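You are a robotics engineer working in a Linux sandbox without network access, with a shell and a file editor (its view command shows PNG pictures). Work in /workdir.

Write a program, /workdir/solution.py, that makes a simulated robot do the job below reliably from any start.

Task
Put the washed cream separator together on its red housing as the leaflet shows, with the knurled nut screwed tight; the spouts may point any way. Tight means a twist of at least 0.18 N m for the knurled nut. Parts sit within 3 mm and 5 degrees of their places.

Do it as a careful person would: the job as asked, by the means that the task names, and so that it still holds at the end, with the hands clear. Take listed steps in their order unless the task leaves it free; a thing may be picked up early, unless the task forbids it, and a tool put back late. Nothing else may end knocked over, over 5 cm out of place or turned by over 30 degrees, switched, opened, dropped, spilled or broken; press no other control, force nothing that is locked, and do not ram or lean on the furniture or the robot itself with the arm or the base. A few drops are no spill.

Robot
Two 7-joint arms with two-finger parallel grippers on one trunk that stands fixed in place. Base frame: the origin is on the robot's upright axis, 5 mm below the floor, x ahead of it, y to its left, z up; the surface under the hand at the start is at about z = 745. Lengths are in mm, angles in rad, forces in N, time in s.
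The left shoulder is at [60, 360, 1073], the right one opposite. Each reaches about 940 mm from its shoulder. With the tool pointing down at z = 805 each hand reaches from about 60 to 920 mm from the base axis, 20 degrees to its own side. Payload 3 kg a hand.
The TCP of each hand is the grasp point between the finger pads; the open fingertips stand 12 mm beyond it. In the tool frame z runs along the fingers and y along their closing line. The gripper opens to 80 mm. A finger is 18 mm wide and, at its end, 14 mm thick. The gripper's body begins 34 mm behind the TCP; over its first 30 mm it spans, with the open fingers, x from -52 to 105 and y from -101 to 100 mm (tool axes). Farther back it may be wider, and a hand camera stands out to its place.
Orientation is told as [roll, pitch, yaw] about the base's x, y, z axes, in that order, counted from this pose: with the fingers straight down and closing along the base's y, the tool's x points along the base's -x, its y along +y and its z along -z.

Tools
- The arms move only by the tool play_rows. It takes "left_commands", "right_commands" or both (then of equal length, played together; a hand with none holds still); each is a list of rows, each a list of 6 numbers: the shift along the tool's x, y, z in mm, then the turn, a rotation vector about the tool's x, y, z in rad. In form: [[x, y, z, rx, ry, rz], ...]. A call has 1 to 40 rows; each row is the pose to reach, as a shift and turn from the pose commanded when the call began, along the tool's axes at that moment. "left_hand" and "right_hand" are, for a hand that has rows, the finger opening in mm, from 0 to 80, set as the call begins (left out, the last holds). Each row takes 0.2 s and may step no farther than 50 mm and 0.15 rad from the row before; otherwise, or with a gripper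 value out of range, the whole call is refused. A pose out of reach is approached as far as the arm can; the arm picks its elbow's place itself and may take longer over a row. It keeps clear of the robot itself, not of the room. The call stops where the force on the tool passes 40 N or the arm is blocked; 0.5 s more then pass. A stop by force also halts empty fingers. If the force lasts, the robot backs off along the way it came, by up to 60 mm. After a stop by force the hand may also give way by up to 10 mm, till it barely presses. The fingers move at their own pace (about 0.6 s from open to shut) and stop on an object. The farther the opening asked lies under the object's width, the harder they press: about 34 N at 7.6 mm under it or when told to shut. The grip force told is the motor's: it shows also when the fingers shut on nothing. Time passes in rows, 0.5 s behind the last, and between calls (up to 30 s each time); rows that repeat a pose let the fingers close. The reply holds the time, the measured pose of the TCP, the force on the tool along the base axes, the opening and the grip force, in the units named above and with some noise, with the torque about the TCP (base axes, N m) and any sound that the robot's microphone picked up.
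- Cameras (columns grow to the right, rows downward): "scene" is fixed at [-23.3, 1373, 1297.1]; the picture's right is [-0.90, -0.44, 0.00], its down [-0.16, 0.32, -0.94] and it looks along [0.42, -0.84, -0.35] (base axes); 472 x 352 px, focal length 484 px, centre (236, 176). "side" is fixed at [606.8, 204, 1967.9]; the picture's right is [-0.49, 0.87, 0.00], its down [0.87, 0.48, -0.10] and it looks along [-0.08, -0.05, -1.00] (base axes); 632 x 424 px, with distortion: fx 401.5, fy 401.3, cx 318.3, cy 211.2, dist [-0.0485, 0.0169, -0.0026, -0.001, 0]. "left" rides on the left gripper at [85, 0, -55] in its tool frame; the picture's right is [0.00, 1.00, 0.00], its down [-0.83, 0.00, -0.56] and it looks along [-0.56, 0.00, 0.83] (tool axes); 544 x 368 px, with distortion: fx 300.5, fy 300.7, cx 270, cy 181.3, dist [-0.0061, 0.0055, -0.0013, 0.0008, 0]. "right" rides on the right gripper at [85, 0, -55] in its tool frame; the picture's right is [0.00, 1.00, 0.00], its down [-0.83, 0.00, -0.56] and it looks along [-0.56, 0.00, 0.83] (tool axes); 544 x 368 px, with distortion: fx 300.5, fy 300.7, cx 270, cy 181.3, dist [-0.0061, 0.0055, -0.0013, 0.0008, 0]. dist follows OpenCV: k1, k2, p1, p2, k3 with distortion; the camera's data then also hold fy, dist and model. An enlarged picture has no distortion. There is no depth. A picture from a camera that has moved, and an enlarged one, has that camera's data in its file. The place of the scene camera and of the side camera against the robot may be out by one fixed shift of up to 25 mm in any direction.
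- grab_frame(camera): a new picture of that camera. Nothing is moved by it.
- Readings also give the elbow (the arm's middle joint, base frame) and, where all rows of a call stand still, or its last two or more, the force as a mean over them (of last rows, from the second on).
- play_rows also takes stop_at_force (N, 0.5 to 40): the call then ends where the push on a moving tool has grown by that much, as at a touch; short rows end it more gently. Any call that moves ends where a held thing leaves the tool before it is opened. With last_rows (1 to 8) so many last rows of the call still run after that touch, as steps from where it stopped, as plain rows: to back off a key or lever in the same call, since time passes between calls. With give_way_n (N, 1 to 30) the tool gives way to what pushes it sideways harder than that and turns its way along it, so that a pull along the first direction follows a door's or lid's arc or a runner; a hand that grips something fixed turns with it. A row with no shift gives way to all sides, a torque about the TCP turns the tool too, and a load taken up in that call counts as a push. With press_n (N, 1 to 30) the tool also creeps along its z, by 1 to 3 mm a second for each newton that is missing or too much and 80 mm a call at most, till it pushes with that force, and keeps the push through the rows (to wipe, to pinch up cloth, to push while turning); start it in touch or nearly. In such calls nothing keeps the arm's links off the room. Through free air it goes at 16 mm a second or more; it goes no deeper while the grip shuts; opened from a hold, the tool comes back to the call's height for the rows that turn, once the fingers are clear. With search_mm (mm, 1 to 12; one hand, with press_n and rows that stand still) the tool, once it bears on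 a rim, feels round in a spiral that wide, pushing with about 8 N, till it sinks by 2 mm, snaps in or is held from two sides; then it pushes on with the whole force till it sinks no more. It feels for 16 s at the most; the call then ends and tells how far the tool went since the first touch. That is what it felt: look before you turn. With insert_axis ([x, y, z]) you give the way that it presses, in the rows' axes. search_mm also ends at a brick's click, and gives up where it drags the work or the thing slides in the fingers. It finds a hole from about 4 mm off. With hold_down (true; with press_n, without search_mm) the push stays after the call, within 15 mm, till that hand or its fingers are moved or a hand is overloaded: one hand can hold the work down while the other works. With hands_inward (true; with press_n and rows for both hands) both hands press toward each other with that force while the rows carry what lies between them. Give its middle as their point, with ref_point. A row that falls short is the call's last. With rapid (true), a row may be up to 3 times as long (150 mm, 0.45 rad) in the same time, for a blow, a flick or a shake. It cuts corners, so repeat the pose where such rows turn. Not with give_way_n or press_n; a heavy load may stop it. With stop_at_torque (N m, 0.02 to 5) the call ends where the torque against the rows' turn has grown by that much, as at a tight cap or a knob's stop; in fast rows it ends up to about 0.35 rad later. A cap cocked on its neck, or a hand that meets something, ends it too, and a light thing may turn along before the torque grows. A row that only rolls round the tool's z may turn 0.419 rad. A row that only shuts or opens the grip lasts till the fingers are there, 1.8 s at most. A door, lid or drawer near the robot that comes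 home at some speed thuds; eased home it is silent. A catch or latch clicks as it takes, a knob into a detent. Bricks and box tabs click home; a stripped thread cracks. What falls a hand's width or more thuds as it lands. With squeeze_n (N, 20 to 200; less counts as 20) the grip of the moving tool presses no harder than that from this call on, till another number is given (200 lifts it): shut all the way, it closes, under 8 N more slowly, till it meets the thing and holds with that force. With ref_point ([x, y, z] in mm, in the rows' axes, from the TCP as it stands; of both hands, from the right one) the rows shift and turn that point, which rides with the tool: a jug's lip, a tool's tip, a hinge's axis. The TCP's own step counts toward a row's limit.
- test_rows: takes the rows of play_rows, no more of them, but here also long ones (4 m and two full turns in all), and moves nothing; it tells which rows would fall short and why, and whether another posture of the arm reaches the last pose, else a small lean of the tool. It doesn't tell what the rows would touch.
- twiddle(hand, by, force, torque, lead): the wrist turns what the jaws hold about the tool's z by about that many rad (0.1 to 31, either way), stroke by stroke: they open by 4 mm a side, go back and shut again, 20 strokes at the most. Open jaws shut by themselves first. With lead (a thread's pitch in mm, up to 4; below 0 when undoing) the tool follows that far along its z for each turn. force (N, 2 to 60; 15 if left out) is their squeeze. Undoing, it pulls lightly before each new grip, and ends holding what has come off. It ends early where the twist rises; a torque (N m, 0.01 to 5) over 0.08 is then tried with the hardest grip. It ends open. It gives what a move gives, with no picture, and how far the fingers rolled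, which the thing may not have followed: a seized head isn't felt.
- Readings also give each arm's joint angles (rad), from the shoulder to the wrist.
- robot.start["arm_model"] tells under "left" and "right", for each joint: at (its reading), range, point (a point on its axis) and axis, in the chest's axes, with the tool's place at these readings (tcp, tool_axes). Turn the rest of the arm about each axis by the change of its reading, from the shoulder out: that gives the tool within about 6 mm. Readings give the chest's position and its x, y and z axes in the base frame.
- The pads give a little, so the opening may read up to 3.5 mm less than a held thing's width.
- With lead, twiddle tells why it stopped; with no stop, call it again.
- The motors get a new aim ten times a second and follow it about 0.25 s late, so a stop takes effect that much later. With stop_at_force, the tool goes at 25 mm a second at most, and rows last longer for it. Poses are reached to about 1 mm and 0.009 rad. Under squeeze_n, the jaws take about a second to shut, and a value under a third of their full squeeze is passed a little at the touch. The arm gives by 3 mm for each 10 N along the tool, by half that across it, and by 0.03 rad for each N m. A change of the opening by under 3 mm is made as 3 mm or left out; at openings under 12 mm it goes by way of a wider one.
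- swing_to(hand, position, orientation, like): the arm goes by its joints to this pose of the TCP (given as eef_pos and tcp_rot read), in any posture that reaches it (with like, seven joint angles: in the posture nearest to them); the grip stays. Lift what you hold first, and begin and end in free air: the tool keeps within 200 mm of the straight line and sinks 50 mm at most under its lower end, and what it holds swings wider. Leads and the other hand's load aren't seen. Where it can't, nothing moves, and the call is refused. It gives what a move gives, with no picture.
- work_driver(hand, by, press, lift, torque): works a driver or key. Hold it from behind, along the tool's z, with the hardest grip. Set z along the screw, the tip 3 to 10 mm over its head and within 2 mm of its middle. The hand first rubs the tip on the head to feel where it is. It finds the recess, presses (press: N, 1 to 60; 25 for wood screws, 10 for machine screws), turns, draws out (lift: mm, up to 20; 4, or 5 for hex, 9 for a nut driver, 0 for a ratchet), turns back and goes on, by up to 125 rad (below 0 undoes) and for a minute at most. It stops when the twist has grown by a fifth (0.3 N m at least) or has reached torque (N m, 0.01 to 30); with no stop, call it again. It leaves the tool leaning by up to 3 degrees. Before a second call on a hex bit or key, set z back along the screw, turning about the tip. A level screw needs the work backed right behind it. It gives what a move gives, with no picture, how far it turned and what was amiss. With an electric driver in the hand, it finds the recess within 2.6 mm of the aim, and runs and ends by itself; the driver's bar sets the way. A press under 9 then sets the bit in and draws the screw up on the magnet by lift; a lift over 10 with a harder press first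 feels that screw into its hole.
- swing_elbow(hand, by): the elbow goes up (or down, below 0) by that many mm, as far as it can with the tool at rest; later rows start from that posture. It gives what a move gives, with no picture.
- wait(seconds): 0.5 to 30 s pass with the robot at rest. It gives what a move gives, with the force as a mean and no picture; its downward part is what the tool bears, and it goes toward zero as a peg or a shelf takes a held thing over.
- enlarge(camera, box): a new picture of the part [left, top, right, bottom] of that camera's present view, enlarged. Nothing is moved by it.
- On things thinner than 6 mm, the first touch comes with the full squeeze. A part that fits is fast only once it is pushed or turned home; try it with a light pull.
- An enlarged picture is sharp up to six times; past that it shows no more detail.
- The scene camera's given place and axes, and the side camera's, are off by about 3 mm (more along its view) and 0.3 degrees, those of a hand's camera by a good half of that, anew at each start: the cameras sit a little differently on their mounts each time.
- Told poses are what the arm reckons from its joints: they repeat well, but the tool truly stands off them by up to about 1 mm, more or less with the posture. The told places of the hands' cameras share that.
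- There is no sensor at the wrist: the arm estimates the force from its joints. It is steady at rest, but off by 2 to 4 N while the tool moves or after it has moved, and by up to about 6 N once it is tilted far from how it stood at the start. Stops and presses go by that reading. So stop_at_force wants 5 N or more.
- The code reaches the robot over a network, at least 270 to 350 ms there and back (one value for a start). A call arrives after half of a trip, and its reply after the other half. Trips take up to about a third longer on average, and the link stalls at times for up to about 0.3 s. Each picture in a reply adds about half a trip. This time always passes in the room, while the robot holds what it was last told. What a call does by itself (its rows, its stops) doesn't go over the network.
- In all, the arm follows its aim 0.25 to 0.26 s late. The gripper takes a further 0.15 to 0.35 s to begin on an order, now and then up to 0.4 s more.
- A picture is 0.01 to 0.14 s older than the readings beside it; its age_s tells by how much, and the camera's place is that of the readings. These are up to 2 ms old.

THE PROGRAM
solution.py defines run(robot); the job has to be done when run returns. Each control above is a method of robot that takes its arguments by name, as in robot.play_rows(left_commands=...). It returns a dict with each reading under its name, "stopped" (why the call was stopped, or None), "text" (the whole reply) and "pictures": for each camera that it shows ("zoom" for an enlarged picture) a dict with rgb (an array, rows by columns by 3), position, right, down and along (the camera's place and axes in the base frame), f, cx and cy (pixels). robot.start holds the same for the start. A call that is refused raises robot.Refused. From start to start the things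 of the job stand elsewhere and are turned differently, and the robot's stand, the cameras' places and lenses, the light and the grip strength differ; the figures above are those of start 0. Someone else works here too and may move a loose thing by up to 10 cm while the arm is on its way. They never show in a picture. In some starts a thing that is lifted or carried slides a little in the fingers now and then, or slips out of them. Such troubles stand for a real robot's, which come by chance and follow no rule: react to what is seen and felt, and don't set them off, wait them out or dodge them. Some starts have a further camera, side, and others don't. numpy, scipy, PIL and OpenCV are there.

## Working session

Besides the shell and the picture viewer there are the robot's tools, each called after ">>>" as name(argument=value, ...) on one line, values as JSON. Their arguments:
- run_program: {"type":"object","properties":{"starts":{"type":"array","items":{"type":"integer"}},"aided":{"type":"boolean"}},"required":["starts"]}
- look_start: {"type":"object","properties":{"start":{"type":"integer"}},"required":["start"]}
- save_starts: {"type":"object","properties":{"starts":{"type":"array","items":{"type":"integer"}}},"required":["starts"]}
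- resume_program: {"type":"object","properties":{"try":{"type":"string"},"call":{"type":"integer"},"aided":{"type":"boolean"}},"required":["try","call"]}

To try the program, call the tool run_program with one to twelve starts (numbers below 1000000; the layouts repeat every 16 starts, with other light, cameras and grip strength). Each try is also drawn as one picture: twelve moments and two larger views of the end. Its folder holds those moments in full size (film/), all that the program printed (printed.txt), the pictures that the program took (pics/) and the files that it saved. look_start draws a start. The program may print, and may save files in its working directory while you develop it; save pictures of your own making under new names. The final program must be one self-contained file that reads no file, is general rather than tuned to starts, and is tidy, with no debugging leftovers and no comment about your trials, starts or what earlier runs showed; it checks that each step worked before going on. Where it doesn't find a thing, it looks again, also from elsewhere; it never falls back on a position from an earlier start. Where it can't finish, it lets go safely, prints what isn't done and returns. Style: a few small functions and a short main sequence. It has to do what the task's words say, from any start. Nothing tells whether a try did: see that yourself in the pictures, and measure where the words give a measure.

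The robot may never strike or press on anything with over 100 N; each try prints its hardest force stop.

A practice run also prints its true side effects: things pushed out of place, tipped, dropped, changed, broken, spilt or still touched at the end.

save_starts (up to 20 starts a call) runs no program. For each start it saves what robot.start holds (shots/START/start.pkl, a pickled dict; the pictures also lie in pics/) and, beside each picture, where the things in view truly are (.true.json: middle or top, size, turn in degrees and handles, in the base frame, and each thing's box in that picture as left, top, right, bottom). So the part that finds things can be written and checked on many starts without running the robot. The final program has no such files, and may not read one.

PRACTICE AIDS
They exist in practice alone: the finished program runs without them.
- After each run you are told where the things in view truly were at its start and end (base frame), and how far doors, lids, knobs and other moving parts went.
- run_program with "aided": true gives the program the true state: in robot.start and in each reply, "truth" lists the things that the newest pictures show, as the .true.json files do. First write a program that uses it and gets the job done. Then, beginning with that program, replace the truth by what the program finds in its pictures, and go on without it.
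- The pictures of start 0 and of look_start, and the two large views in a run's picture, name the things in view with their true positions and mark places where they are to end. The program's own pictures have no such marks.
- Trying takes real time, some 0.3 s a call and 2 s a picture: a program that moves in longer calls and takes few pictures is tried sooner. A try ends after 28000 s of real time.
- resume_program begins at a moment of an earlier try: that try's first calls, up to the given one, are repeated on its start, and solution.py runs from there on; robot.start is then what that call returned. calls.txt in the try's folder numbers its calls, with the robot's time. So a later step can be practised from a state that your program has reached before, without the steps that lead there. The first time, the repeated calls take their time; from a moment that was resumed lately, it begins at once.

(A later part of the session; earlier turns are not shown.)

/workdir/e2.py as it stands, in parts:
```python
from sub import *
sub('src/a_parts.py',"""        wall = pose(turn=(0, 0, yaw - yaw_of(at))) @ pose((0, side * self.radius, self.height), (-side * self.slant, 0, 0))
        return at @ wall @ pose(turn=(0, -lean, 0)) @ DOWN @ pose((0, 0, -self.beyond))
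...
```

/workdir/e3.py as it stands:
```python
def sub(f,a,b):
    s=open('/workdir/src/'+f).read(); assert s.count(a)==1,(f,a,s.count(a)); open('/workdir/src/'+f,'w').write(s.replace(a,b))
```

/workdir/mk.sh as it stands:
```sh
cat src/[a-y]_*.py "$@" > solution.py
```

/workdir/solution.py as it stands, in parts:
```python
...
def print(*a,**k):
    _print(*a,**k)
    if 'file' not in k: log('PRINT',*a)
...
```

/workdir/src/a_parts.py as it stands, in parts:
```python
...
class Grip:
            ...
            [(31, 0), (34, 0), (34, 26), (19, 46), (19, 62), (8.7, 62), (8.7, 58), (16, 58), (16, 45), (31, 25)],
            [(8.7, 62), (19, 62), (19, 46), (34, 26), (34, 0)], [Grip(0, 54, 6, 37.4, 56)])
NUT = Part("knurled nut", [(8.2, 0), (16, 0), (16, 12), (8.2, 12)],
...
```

```bash
cd /workdir && sed -n '/PLAN float chamber/,$p' runs/052_start305/log.txt | cut -c1-200; grep -h "check_seat<bring float \[" runs/04[0-9]*/log.txt runs/05*/log.txt runs/03[5-9]*/log.txt | cut -c1-160
```

```text
  723 PLAN float chamber [292.7 172.7] ('left', 'cost 0.38', 'rolls -0.65 -0.11', 'lean 0.00')
  729   fold right took 1.9 None [-0.4 -0.1  0. ] [ 0.  -0.8  0.1  2.6  0.   1.3  0.1]
  734   v99 approach<take float chamber [291.6 175.1 743.5] tilt 0.0 d [-1.1  2.3 -0.1] q 0.92 op 14.4
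  742   feel left -0.4 [ 0.8  1.2 -0.3]  [-0.2  1.6 -0.4]
  746   v100 look_at_load<take float chamber [292.3 175.1 765.7] tilt 0.0 d [ 0.7  0.1 -0.4] q 0.90 op 3.1
  752   v101 look_at_load<line_up float chamber [470.2  15.5 945.2] tilt 0.6 d [ 0.1  0.  -0.2] q 0.85 op 3.1
  752   v101 look_at_load<line_up float chamber [470.2  15.4 945.2] tilt 0.5 d [ 0.1 -0.1 -0.2] q 0.84 op 3.1
  752   v101 look_at_load<line_up float chamber [470.2  15.4 945.2] tilt 0.5 d [ 0.1 -0.1 -0.2] q 0.84 op 3.1
  752   v101 follow_rim<line_up cream spout [469.3  15.5 881.6] tilt 0.0 d [-0.3  0.3  0.9] q 0.95 op 3.1
  759   feel left 0.7 [ 0.5 -0.1  0.5]  [-1.2  0.3 -1.8]
  759   v102 look_at_load<line_up float chamber [469.1  15.3 929.8] tilt 0.2 d [-0.1 -0.  -0.1] q 0.85 op 3.1
  759   v102 look_at_load<line_up float chamber [469.1  15.3 929.8] tilt 0.2 d [-0.  -0.  -0.1] q 0.85 op 3.1
  759   v102 look_at_load<line_up float chamber [469.1  15.3 929.8] tilt 0.2 d [-0.1  0.  -0.1] q 0.85 op 3.1
  759   v102 follow_rim<line_up cream spout [469.5  15.4 881.6] tilt 0.0 d [ 0.2 -0.1  0. ] q 0.99 op 3.1
  769   feel left 0.6 [0.2 0.4 0.4]  [-0.6  1.4 -0.7]
  769   v103 look_at_load<enter_rim float chamber [469.2  15.8 924. ] tilt 0.2 d [0.1 0.1 0. ] q 0.86 op 3.1
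  769 ENTER float chamber True 0.9
  772   feel left -0.7 [ 0.7 -0.6 -0.3]  [-0.1  1.7 -0.7]
  772   v104 look_at_load<lower_on_seat float chamber [468.8  14.4 920. ] tilt 0.2 d [ 0.  -0.1 -0.1] q 0.85 op 3.1
  777   v105 check_seat<bring float chamber [468.6  14.6 919.4] tilt 0.3 d [-0.8 -0.8 -0.2] q 0.85 op 14.0
  777 SEAT float chamber True cpu 81
  777 PLAN float [301.1 476.6] ('left', 'cost 1.59', 'rolls -0.25 0.00', 'lean 0.10')
  782   v106 approach<take float [300.9 477.8 743.4] tilt 0.0 d [-0.3  1.2  2.1] q 0.87 op 21.1
  782 TROUBLE left the left hand fell short [302.1 477.7 802.2] goal [301.7 478.  789.4] [-0.5  1.1  0.5] 21.1 [ 1.  -0.1 -1.5  3.  -0.4  0.2  0.1]
  782 PRINT float: the left hand fell short
  789   v107 examine<scan float [302.3 476.7 742.6] tilt 0.0 d [ 0.7  0.1 -1. ] q 0.98 op 80.0
  789 SCAN (250, np.float64(477.7)) 2 cpu 82
  789 PLAN float [302.3 476.7] ('left', 'cost 1.65', 'rolls -0.25 0.00', 'lean 0.20')
  794   v108 approach<take float [301.  477.9 743.5] tilt 0.0 d [-1.3  1.2  1. ] q 0.90 op 21.1
  802   feel left -0.6 [-0.1  1.  -0.8]  [-0.3  0.5 -0.6]
  808   v109 look_at_load<take float [301.  477.5 765. ] tilt 0.6 d [-0.2 -0.  -0.3] q 0.97 op 12.9
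  817   v110 look_at_load<line_up float [468.4  14.6 981.8] tilt 0.4 d [-0.   0.   0.1] q 0.88 op 12.9
  817   v110 follow_rim<line_up float chamber [468.9  14.7 919. ] tilt 0.0 d [ 0.3  0.1 -0.5] q 0.97 op 12.9
  824   feel left 0.6 [ 0.1 -0.6  0.3]  [ 0.2  1.2 -0.1]
  824   v111 look_at_load<lower_on_seat float [467.8  14.4 930.9] tilt 0.5 d [-0.1  0.  -0. ] q 0.97 op 12.9
  828   v112 check_seat<bring float [468.1  13.4 928.2] tilt 0.7 d [-0.8 -1.4 -0.8] q 0.96 op 20.7
  828 SEAT float True cpu 85
  828 PLAN milk tank [500.5 398.3] ('left', 'cost 0.12', 'rolls 0.27 0.05', 'lean 0.24')
  830   v113 follow_rim<measure_stack float chamber [469.   14.4 919.9] tilt 0.0 d [ 0.1 -0.4  0.8] q 0.99 op 79.6
  835   v114 approach<take milk tank [499.7 399.1 743.8] tilt 0.0 d [-0.8  0.9  0.9] q 0.85 op 35.9
  835   v114 approach<take milk tank [500.7 399.2 743.2] tilt 0.3 d [0.2 0.9 0.3] q 0.86 op 35.9
  845   feel left -0.4 [ 0.7 -0.1 -0.1]  [ 0.6  0.9 -1. ]
  849   v115 look_at_load<take milk tank [502.3 399.8 766.2] tilt 0.4 d [2.1 0.8 0. ] q 0.87 op 2.7
  856   v116 look_at_load<line_up milk tank [469.   13.8 982.5] tilt 0.2 d [-0.  -0.1 -0.1] q 0.80 op 2.7
  856   v116 look_at_load<line_up milk tank [469.   13.7 982.5] tilt 0.2 d [-0.  -0.1 -0.1] q 0.80 op 2.7
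  856   v116 look_at_load<line_up milk tank [469.   13.7 982.5] tilt 0.2 d [-0.  -0.1 -0.1] q 0.80 op 2.7
  856   v116 follow_rim<line_up float chamber [469.   14.4 919.9] tilt 0.0 d [0. 0. 0.] q 0.00 op 2.7
  866   feel left 0.5 [0.8 0.4 0.4]  [-0.5  0.6 -3.5]
  866   v117 look_at_load<line_up milk tank [469.3  14.  966.6] tilt 0.2 d [-0.2  0.3  0.3] q 0.75 op 2.7
  866   v117 look_at_load<line_up milk tank [469.2  13.9 966.5] tilt 0.1 d [-0.3  0.1  0.2] q 0.75 op 2.7
  866   v117 look_at_load<line_up milk tank [469.2  13.9 966.5] tilt 0.1 d [-0.3  0.2  0.2] q 0.75 op 2.7
  866   v117 follow_rim<line_up float chamber [469.   14.4 919.9] tilt 0.0 d [0. 0. 0.] q 0.00 op 2.7
  873   feel left 0.9 [0.6 0.3 0.8]  [ 0.2  2.3 -2.6]
  873   v118 look_at_load<enter_rim milk tank [469.2  13.3 960.5] tilt 0.2 d [ 0.2 -0.3 -0.3] q 0.86 op 2.7
  873 ENTER milk tank True 1.1
  876   feel left -0.1 [0.2 0.3 0.8]  [ 0.   1.  -3.2]
  876   v119 look_at_load<lower_on_seat milk tank [468.   14.1 957.1] tilt 0.2 d [-0.2 -0.   0. ] q 0.80 op 2.7
  876   v119 look_at_load<lower_on_seat milk tank [468.   14.1 957.1] tilt 0.2 d [-0.2 -0.   0. ] q 0.80 op 2.7
  876   v119 look_at_load<lower_on_seat milk tank [468.1  14.2 957.2] tilt 0.1 d [-0.1  0.1  0.1] q 0.80 op 2.7
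  882   v120 check_seat<bring milk tank [468.3  14.  955.2] tilt 0.4 d [-0.7 -0.4 -0.7] q 0.86 op 35.9
  882 SEAT milk tank True cpu 94
  882 PRINT The separator is put together.
  886   fold left took 2.5 None [-0.3 -0.2  0.4] [-0.  -0.8 -0.1  2.6 -0.   1.3 -0.1]
 1110   v139 check_seat<bring float [746.8 -13.  925.6] tilt 0.4 d [ 1.4  0.1 -0.2] q 0.92 op 20.5
 1278   v173 check_seat<bring float [675.6  95.9 927.5] tilt 0.7 d [-1.   0.4 -0.4] q 0.96 op 20.6
  828   v112 check_seat<bring float [468.1  13.4 928.2] tilt 0.7 d [-0.8 -1.4 -0.8] q 0.96 op 20.7
  885   v119 check_seat<bring float [ 717.8 -114.8  917.4] tilt 0.5 d [ 0.3 -0.4  0.3] q 0.89 op 21.0
```

```bash
cd /workdir && grep -h "check_seat.* float \[" runs/0[2-5]*/log.txt | sed 's/.*tilt/tilt/' | cut -c1-60 | tail -60 | awk '{printf "%s | ", $0; if (NR%3==0) print ""}'; cat src/b_view.py
```

```text
tilt 0.6 d [ 0.5 -0.5  0.1] q 0.87 op 20.5 | tilt 0.9 d [ 0.4  1.1 -1.8] q 0.82 op 21.0 | tilt 0.4 d [ 2.6  0.5 -0.7] q 0.88 op 20.6 | 
tilt 1.3 d [ 2.7  0.2 -2.2] q 0.87 op 79.9 | tilt 0.6 d [ 0.   2.  -0.4] q 0.90 op 20.8 | tilt 0.5 d [-1.1  2.4  0.3] q 0.93 op 80.0 | 
tilt 0.6 d [ 1.   1.3 -0.4] q 0.96 op 21.6 | tilt 0.6 d [ 1.3  1.4 -0.6] q 0.97 op 79.9 | tilt 1.3 d [ 3.   1.3 -1.4] q 0.97 op 21.0 | 
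tilt 0.4 d [ 0.4 -0.2 -0.2] q 0.93 op 20.7 | tilt 0.4 d [-1.5  0.5  0.4] q 0.90 op 21.4 | tilt 0.8 d [ 0.4 -0.9 -0.6] q 0.96 op 20.6 | 
tilt 0.5 d [-0.9  0.3 -0.4] q 0.95 op 20.8 | tilt 0.5 d [ 1.1  0.3 -0.5] q 0.95 op 21.4 | tilt 0.4 d [-0.6  0.  -0.4] q 0.95 op 20.9 | 
tilt 0.4 d [-0.3 -0.6 -0.3] q 0.95 op 21.0 | tilt 0.7 d [ 0.8 -1.2 -0.1] q 0.96 op 21.5 | tilt 0.4 d [ 0.  -0.1 -0.1] q 0.94 op 20.8 | 
tilt 0.4 d [ 0.7  0.5 -0.4] q 0.91 op 21.2 | tilt 0.5 d [ 0.6 -0.6  0.3] q 0.86 op 20.7 | tilt 0.5 d [ 1.3 -1.1  0.1] q 0.94 op 21.0 | 
tilt 0.5 d [-0.3  0.5 -0.1] q 0.90 op 21.2 | tilt 0.2 d [-1.7  1.4  0.2] q 0.94 op 21.3 | tilt 0.6 d [0.8 0.8 0.3] q 0.93 op 20.5 | 
tilt 0.8 d [ 0.4  0.1 -0.7] q 0.89 op 20.8 | tilt 0.6 d [ 0.9  0.3 -0.7] q 0.97 op 21.6 | tilt 0.6 d [ 0.2  0.8 -0.7] q 0.97 op 20.8 | 
tilt 0.6 d [-0.3 -0.6 -0. ] q 0.87 op 21.4 | tilt 0.6 d [ 0.6  0.4 -0.8] q 0.96 op 20.9 | tilt 0.3 d [-0.9 -0.4 -0.1] q 0.86 op 20.9 | 
tilt 0.4 d [ 1.4  0.1 -0.2] q 0.92 op 20.5 | tilt 1.2 d [ 3.5  2.8 -1.5] q 0.34 op 80.2 | tilt 5.4 d [ 5.6  1.9 -0.1] q 0.59 op 80.2 | 
tilt 5.4 d [ 5.6  1.9 -6.1] q 0.58 op 80.2 | tilt 3.4 d [ 1.4 -2.8  0.4] q 0.31 op 80.2 | tilt 6.7 d [ 7.6  0.6 -2.7] q 0.61 op 80.2 | 
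tilt 7.1 d [-0.8  3.8  2.2] q 0.60 op 80.2 | tilt 5.1 d [7.7 0.1 4.2] q 0.69 op 80.2 | tilt 5.2 d [ 7.9 -0.2 -2.1] q 0.70 op 80.2 | 
tilt 3.4 d [-1.2 -0.3 -1.6] q 0.41 op 80.0 | tilt 6.4 d [-1.5 -1.3  4. ] q 0.46 op 80.0 | tilt 9.8 d [-14.6   6.3  20.7] q 0.56 op 80.0 | 
tilt 0.7 d [-4.2  1.7  2.4] q 0.30 op 80.0 | tilt 0.7 d [-9.8 -1.8 15. ] q 0.51 op 80.0 | tilt 25.7 d [-3.7 -1.3 10. ] q 0.39 op 80.0 | 
tilt 1.1 d [0.3 0.3 1.5] q 0.38 op 80.0 | tilt 0.2 d [-5.1  8.9 15.5] q 0.60 op 80.0 | tilt 7.0 d [-2.7  5.1  6.8] q 0.46 op 80.0 | 
tilt 0.7 d [-1.   0.4 -0.4] q 0.96 op 20.6 | tilt 2.1 d [ 1.9  1.  -3.7] q 0.15 op 80.0 | tilt 14.3 d [-17.    3.7 -22.7] q 0.41 op 80.0 | 
tilt 19.7 d [-15.8   7.3 -22.3] q 0.48 op 80.0 | tilt 1.9 d [-0.6 -1.3 -3.4] q 0.14 op 80.0 | tilt 16.7 d [-14.3  -1.4 -21.8] q 0.28 op 80.0 | 
tilt 10.5 d [-19.5  -2.9 -26. ] q 0.37 op 80.0 | tilt 1.5 d [-2.2  2.4 -5.1] q 0.28 op 80.0 | tilt 19.2 d [-10.3  11.3 -25.8] q 0.41 op 80.0 | 
tilt 18.8 d [ -9.4  11.2 -32.4] q 0.43 op 80.0 | tilt 0.7 d [-0.8 -1.4 -0.8] q 0.96 op 20.7 | tilt 0.5 d [ 0.3 -0.4  0.3] q 0.89 op 21.0 | 
# ---------------------------------------------------------------- seeing

BINS = 8    # edge directions told apart


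class View:
    """A hand camera's picture, with the distance to the nearest edge of each direction."""

    def __init__(self, picture, camera, tool, opening):
        self.rgb, self.f, self.middle = picture["rgb"], picture["f"], (picture["cx"], picture["cy"])
        self.camera, self.tool, self.opening = camera, tool, opening

    def project(self, points):
        local = apply(inv(self.camera), points)
        return local[..., :2] / np.maximum(local[..., 2:], 1) * self.f + self.middle

    def sample(self, image, points):
        pixels = np.round(self.project(points)).astype(int)
        return image[np.clip(pixels[..., 1], 0, len(image) - 1), np.clip(pixels[..., 0], 0, image.shape[1] - 1)]

    @cached_property
    def free(self):
        """Where the picture shows the room: not its border, not the fingers."""
        mask = np.zeros(self.rgb.shape[:2], np.uint8)
        mask[3:-3, 3:-3] = 1
        for block in ([(0, 12.5), (14.5, 12.5), (0, -6.5), (15.5, -6.5)], [(7, -5), (16, -5), (17, -34), (36, -34)]):
            for sign in (-1, 1):
                corners = [(x, sign * (self.opening / 2 + y - 0.5), z) for y, z in block for x in (-10, 10)]
                pixels = self.project(apply(self.tool, corners)).astype(np.int32)
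                cv2.fillConvexPoly(mask, cv2.convexHull(pixels), 0)
        return mask > 0

    @cached_property
    def gaps(self):
        smooth = cv2.GaussianBlur(np.sqrt(self.rgb.astype(np.float32) + 6), (0, 0), 0.8 if self.f < 450 else 1.2)
        dx, dy = (cv2.Sobel(smooth, cv2.CV_32F, *order) * 100 for order in ((1, 0), (0, 1)))
        channel = np.argmax(dx ** 2 + dy ** 2, axis=2)[..., None]
        dx, dy = (np.take_along_axis(d, channel, 2)[..., 0] for d in (dx, dy))
        grain = max(np.percentile(np.hypot(dx, dy), 40), 12)
        edges = cv2.Canny(dx.astype(np.int16), dy.astype(np.int16), 2 * grain, 4 * grain, L2gradient=True) > 0
        angle = 2 * np.arctan2(dy, dx)
        along = [edges & (np.cos(angle - 2 * np.pi * i / BINS) > 0.72) for i in range(BINS)]
        return np.vstack([cv2.distanceTransform((~m).astype(np.uint8), cv2.DIST_L2, 5) for m in along])

    def directions(self, points, tangents):
        step = self.project(points + tangents) - self.project(points)
        return np.round(np.arctan2(step[..., 0], -step[..., 1]) * BINS / np.pi) % BINS

    def misses(self, points, directions):
        """Pixels from each of the points (poses x points x 3) to an edge that runs its way."""
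        rows, columns = self.rgb.shape[:2]
        pixels = self.project(points).astype(np.float32)
        inside = np.clip(pixels, 0, np.float32([columns - 1, rows - 1]))
        stacked = (inside[..., 1] + directions * rows).astype(np.float32)
        return cv2.remap(self.gaps, inside[..., 0], stacked, cv2.INTER_LINEAR) + np.abs(pixels - inside).sum(-1)

    def likeness(self, points, tangents):
        """For each set of points: how much more the picture's edges run along them than across."""
        directions = self.directions(points, tangents)
        along, across = (np.clip(1.2 - self.misses(points, (directions + turn) % BINS) / 2.5, 0, 1).mean(1)
                         for turn in (0, BINS // 2))
        return along - 0.6 * across

    def tint(self, hues):
        """The picture's saturation where its hue lies between these two, else 0."""
        hue, saturation, _ = cv2.split(cv2.cvtColor(cv2.blur(np.float32(self.rgb), (3, 3)), cv2.COLOR_RGB2HSV))
        return saturation * ((hue - hues[0]) % 360 < hues[1] - hues[0]) * self.free

    def scale(self, point):
        """Pixels to the mm at a point."""
        return self.f / max(apply(inv(self.camera), point)[2], 30)


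def rim_points(view, thing, others=()):
    """Points and tangents, in the thing's frame, of those of its rims that the view shows."""
    points, tangents = circles(thing.part.rims, 720)
    steps = view.project(apply(thing.at, points + tangents)) - view.project(apply(thing.at, points))
    weights = np.sqrt(np.linalg.norm(steps, axis=1) * np.hypot(*points[:, :2].T))
    weights = np.cumsum(weights * view.sample(view.free, apply(thing.at, points)))
    chosen = np.unique(np.searchsorted(weights, np.linspace(0, weights[-1], 240)))
    points, tangents = points[chosen], tangents[chosen]
    if thing.part.cord:
        aside = unit(np.cross(tangents, points - (inv(thing.at) @ view.camera)[:3, 3]))
        points = points + thing.part.cord * aside * np.resize((1, -1), (len(points), 1))
    placed = apply(thing.at, points)
    rays = placed[:, None] + unit(view.camera[:3, 3] - placed)[:, None] * np.arange(1, 200)[:, None]
    open_rays = [body.distances(rays).min(1) > -0.4 for body in (thing, *others)]
    shown = np.all([view.sample(view.free, placed), *open_rays], axis=0)
    return points[shown], tangents[shown]


def align(view, points, tangents, at, spread, pivot, draws):
    """The pose near `at` that lays the points on the picture's edges (cross-entropy search).

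    `spread` tells how far it may shift along and turn about its own axes, the turns about `pivot`.
    """
    directions = view.directions(apply(at, points), tangents @ at[:3, :3].T)
    scale, arms = view.scale(apply(at, points.mean(0))), points - pivot
    mean, covariance, reach = np.zeros(6), np.eye(6), max(3, 0.6 * scale * max(spread))
    for count in [draws] + [300] * 13:
        trials = RNG.multivariate_normal(mean, covariance, count)
        steps = trials * spread
        moved = arms @ Rotation.from_rotvec(steps[:, 3:]).as_matrix().transpose(0, 2, 1) + steps[:, None, :3]
        misses = view.misses(apply(at, moved + pivot), directions)
        cost = np.minimum(misses, reach).mean(1) + 0.01 * (trials ** 2).sum(1)
        best = trials[np.argsort(cost)[:30]]
        covariance = 0.8 * (best - mean).T @ (best - mean) / len(best) + 0.1 * covariance
        mean, reach = best.mean(0), max(2.5, 0.7 * reach)
    return at @ pose(pivot + (mean * spread)[:3], (mean * spread)[3:]) @ pose(-pivot)


def support(view, points, tangents, at):
    """The share of the points that lie on an edge of the picture."""
    if len(points) < 20:
        return 0.0
    placed = apply(at, points)
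    misses = view.misses(placed[None], view.directions(placed, tangents @ at[:3, :3].T))
    return float(np.mean(misses < max(1.2, 0.4 * view.scale(placed.mean(0)))))


def fit(view, thing, spread, others=(), pivot=None):
    """The thing as the picture shows it, near where it is expected."""
    pivot = np.array((0, 0, thing.part.height) if pivot is None else pivot, float)
    results = []
    while len(results) < 3 and not any(result.support > 0.9 for result in results):
        found = Thing(thing.part, thing.at)
        for narrow, draws in ((spread, 2000), (np.minimum(spread, (1.5, 1.5, 3, 0.03, 0.03, 0)), 300)):
            points, tangents = rim_points(view, found, others)
            if len(points) >= 20:
                found.at = align(view, points, tangents, found.at, np.array(narrow), pivot, draws)
        found.support = support(view, *rim_points(view, found, others), found.at)
        results.append(found)
    return max(results, key=lambda result: result.support)


def fit_freely(view, thing, spreads, others=(), pivot=None):
    """Fit with one spread after the other, taking a wider one only where it explains the picture clearly better."""
    best = Thing(thing.part, thing.at)
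    for spread in spreads:
        seen = fit(view, thing, spread, others, pivot)
        best = seen if seen.support > best.support + 0.08 else best
        if best.support > 0.85:
            break
    return best


def candidates(view, part, level):
    """Where the picture may show a part that stands at that level, the likeliest first."""
    coloured = view.tint(part.hues) > 0.35 if part.hues else view.tint((0, 360)) < 0.42
    pixels = np.argwhere(cv2.blur(np.float32(coloured), (25, 25))[::2, ::2] > 0.08)[:, ::-1] * 2
    rays = np.column_stack([(pixels - view.middle) / view.f, np.ones(len(pixels))]) @ view.camera[:3, :3].T
    rays = rays[unit(rays)[:, 2] < -0.45]
    places = view.camera[:3, 3] + rays * (level + part.height - view.camera[2, 3]) / rays[:, 2:] - (0, 0, part.height)
    rims = {(r + side * part.cord, z) for r, z in part.rims[:3] for side in (-1, 1)}
    for count, kept in ((7, 1500), (32, 300)):
        points, tangents = circles(rims, count)
        scores = np.concatenate([[]] + [view.likeness(places[i:i + 5000, None] + points, tangents)
                                        for i in range(0, len(places), 5000)])
        best = np.argsort(-scores)[:kept]
        places, scores = places[best], scores[best]
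    peaks = []
    for place, score in zip(places, scores):
        if all(np.linalg.norm(place - peak.at[:3, 3]) > part.radius for peak in peaks):
            peaks.append(Thing(part, pose(place), score))
    return peaks


def along_bar(view, thing):
    """The thing, turned to where the picture shows its bar; None for a spout whose pipe is hidden."""
    bar = thing.part.bar
    if not bar:
        return thing
    points = list(product(np.arange(bar.low[0], bar.high[0], 4), (-8, 0, 8), [(bar.low[2] + bar.high[2]) / 2]))
    tint = view.tint(bar.hues)
    ways = [thing.at @ pose(turn=(0, 0, angle)) for angle in np.arange(0, 2 * np.pi, 0.05)]
    best = max(ways, key=lambda way: view.sample(tint, apply(way, points)).mean())
    shown = np.mean(view.sample(tint, apply(best, points)) > 0.3)
    return replace(thing, at=best) if shown > 0.5 or thing.part is RING else None


def pad_edges(opening):
    """Points and tangents of the edges of the black finger pads, in the tool frame."""
    lines = [((8.8, 9.45, -4), (8.8, 9.45, 8)), ((-6, 8.2, -5.6), (7, 8.2, -5.6)), ((-8.7, 2, -5.6), (-8.7, 7, -5.6))]
    ends = np.array([(np.add(line, (0, opening / 2, 0))) * (1, sign, 1) for line in lines for sign in (-1, 1)])
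    points = np.vstack([np.linspace(a, b, 20) for a, b in ends])
    return points, np.repeat(unit(ends[:, 1] - ends[:, 0]), 20, axis=0)
```

```bash
cd /workdir && python3 - <<'E'
from e3 import sub
sub('src/a_parts.py','[Grip(0, 54, 6, 37.4, 56)]','[Grip(0, 55, 6.5, 37.4, 56)]')
E
grep -n "37.4" src/a_parts.py; sh mk.sh; awk 'length>120' solution.py | wc -l; python3 -m pyflakes solution.py 2>&1 | head; python3 -c "import solution"; grep -n -E "open\(|pickle|truth|LOG" solution.py; wc -l solution.py
```

```text
174:            [(8.7, 62), (19, 62), (19, 46), (34, 26), (34, 0)], [Grip(0, 54, 6, 37.4, 56)])
0
python3.13: No module named pyflakes
1388 solution.pyTraceback (most recent call last):
  File "<stdin>", line 2, in <module>
  File "/workdir/e3.py", line 2, in sub
    s=open('/workdir/src/'+f).read(); assert s.count(a)==1,(f,a,s.count(a)); open('/workdir/src/'+f,'w').write(s.replace(a,b))
      ~~~~^^^^^^^^^^^^^^^^^^^
FileNotFoundError: [Errno 2] No such file or directory: '/workdir/src/src/a_parts.py'
```

```bash
cd /workdir && python3 - <<'E'
from e3 import sub
sub('a_parts.py','[Grip(0, 54, 6, 37.4, 56)]','[Grip(0, 55, 6.5, 37.4, 56)]')
E
grep -n "37.4" src/a_parts.py; sh mk.sh; awk 'length>120' solution.py | wc -l; python3 -c "import solution"; python3 - <<'E'
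import ast,re
s=open('/workdir/solution.py').read()
t=ast.parse(s)
names=set()
for n in ast.walk(t):
    if isinstance(n,(ast.FunctionDef,ast.ClassDef)): names.add(n.name)
    if isinstance(n,ast.Name) and isinstance(n.ctx,ast.Store): names.add(n.id)
    if isinstance(n,ast.Attribute) and isinstance(n.ctx,ast.Store): names.add(n.attr)
    if isinstance(n,ast.alias): names.add((n.asname or n.name))
    if isinstance(n,ast.arg): names.add(n.arg)
print([n for n in names if len(re.findall(r'\b'+re.escape(n)+r'\b',s))<2])
E
cp src/*.py old/src8/
```

```text
174:            [(8.7, 62), (19, 62), (19, 46), (34, 26), (34, 0)], [Grip(0, 55, 6.5, 37.4, 56)])
0
[]
```

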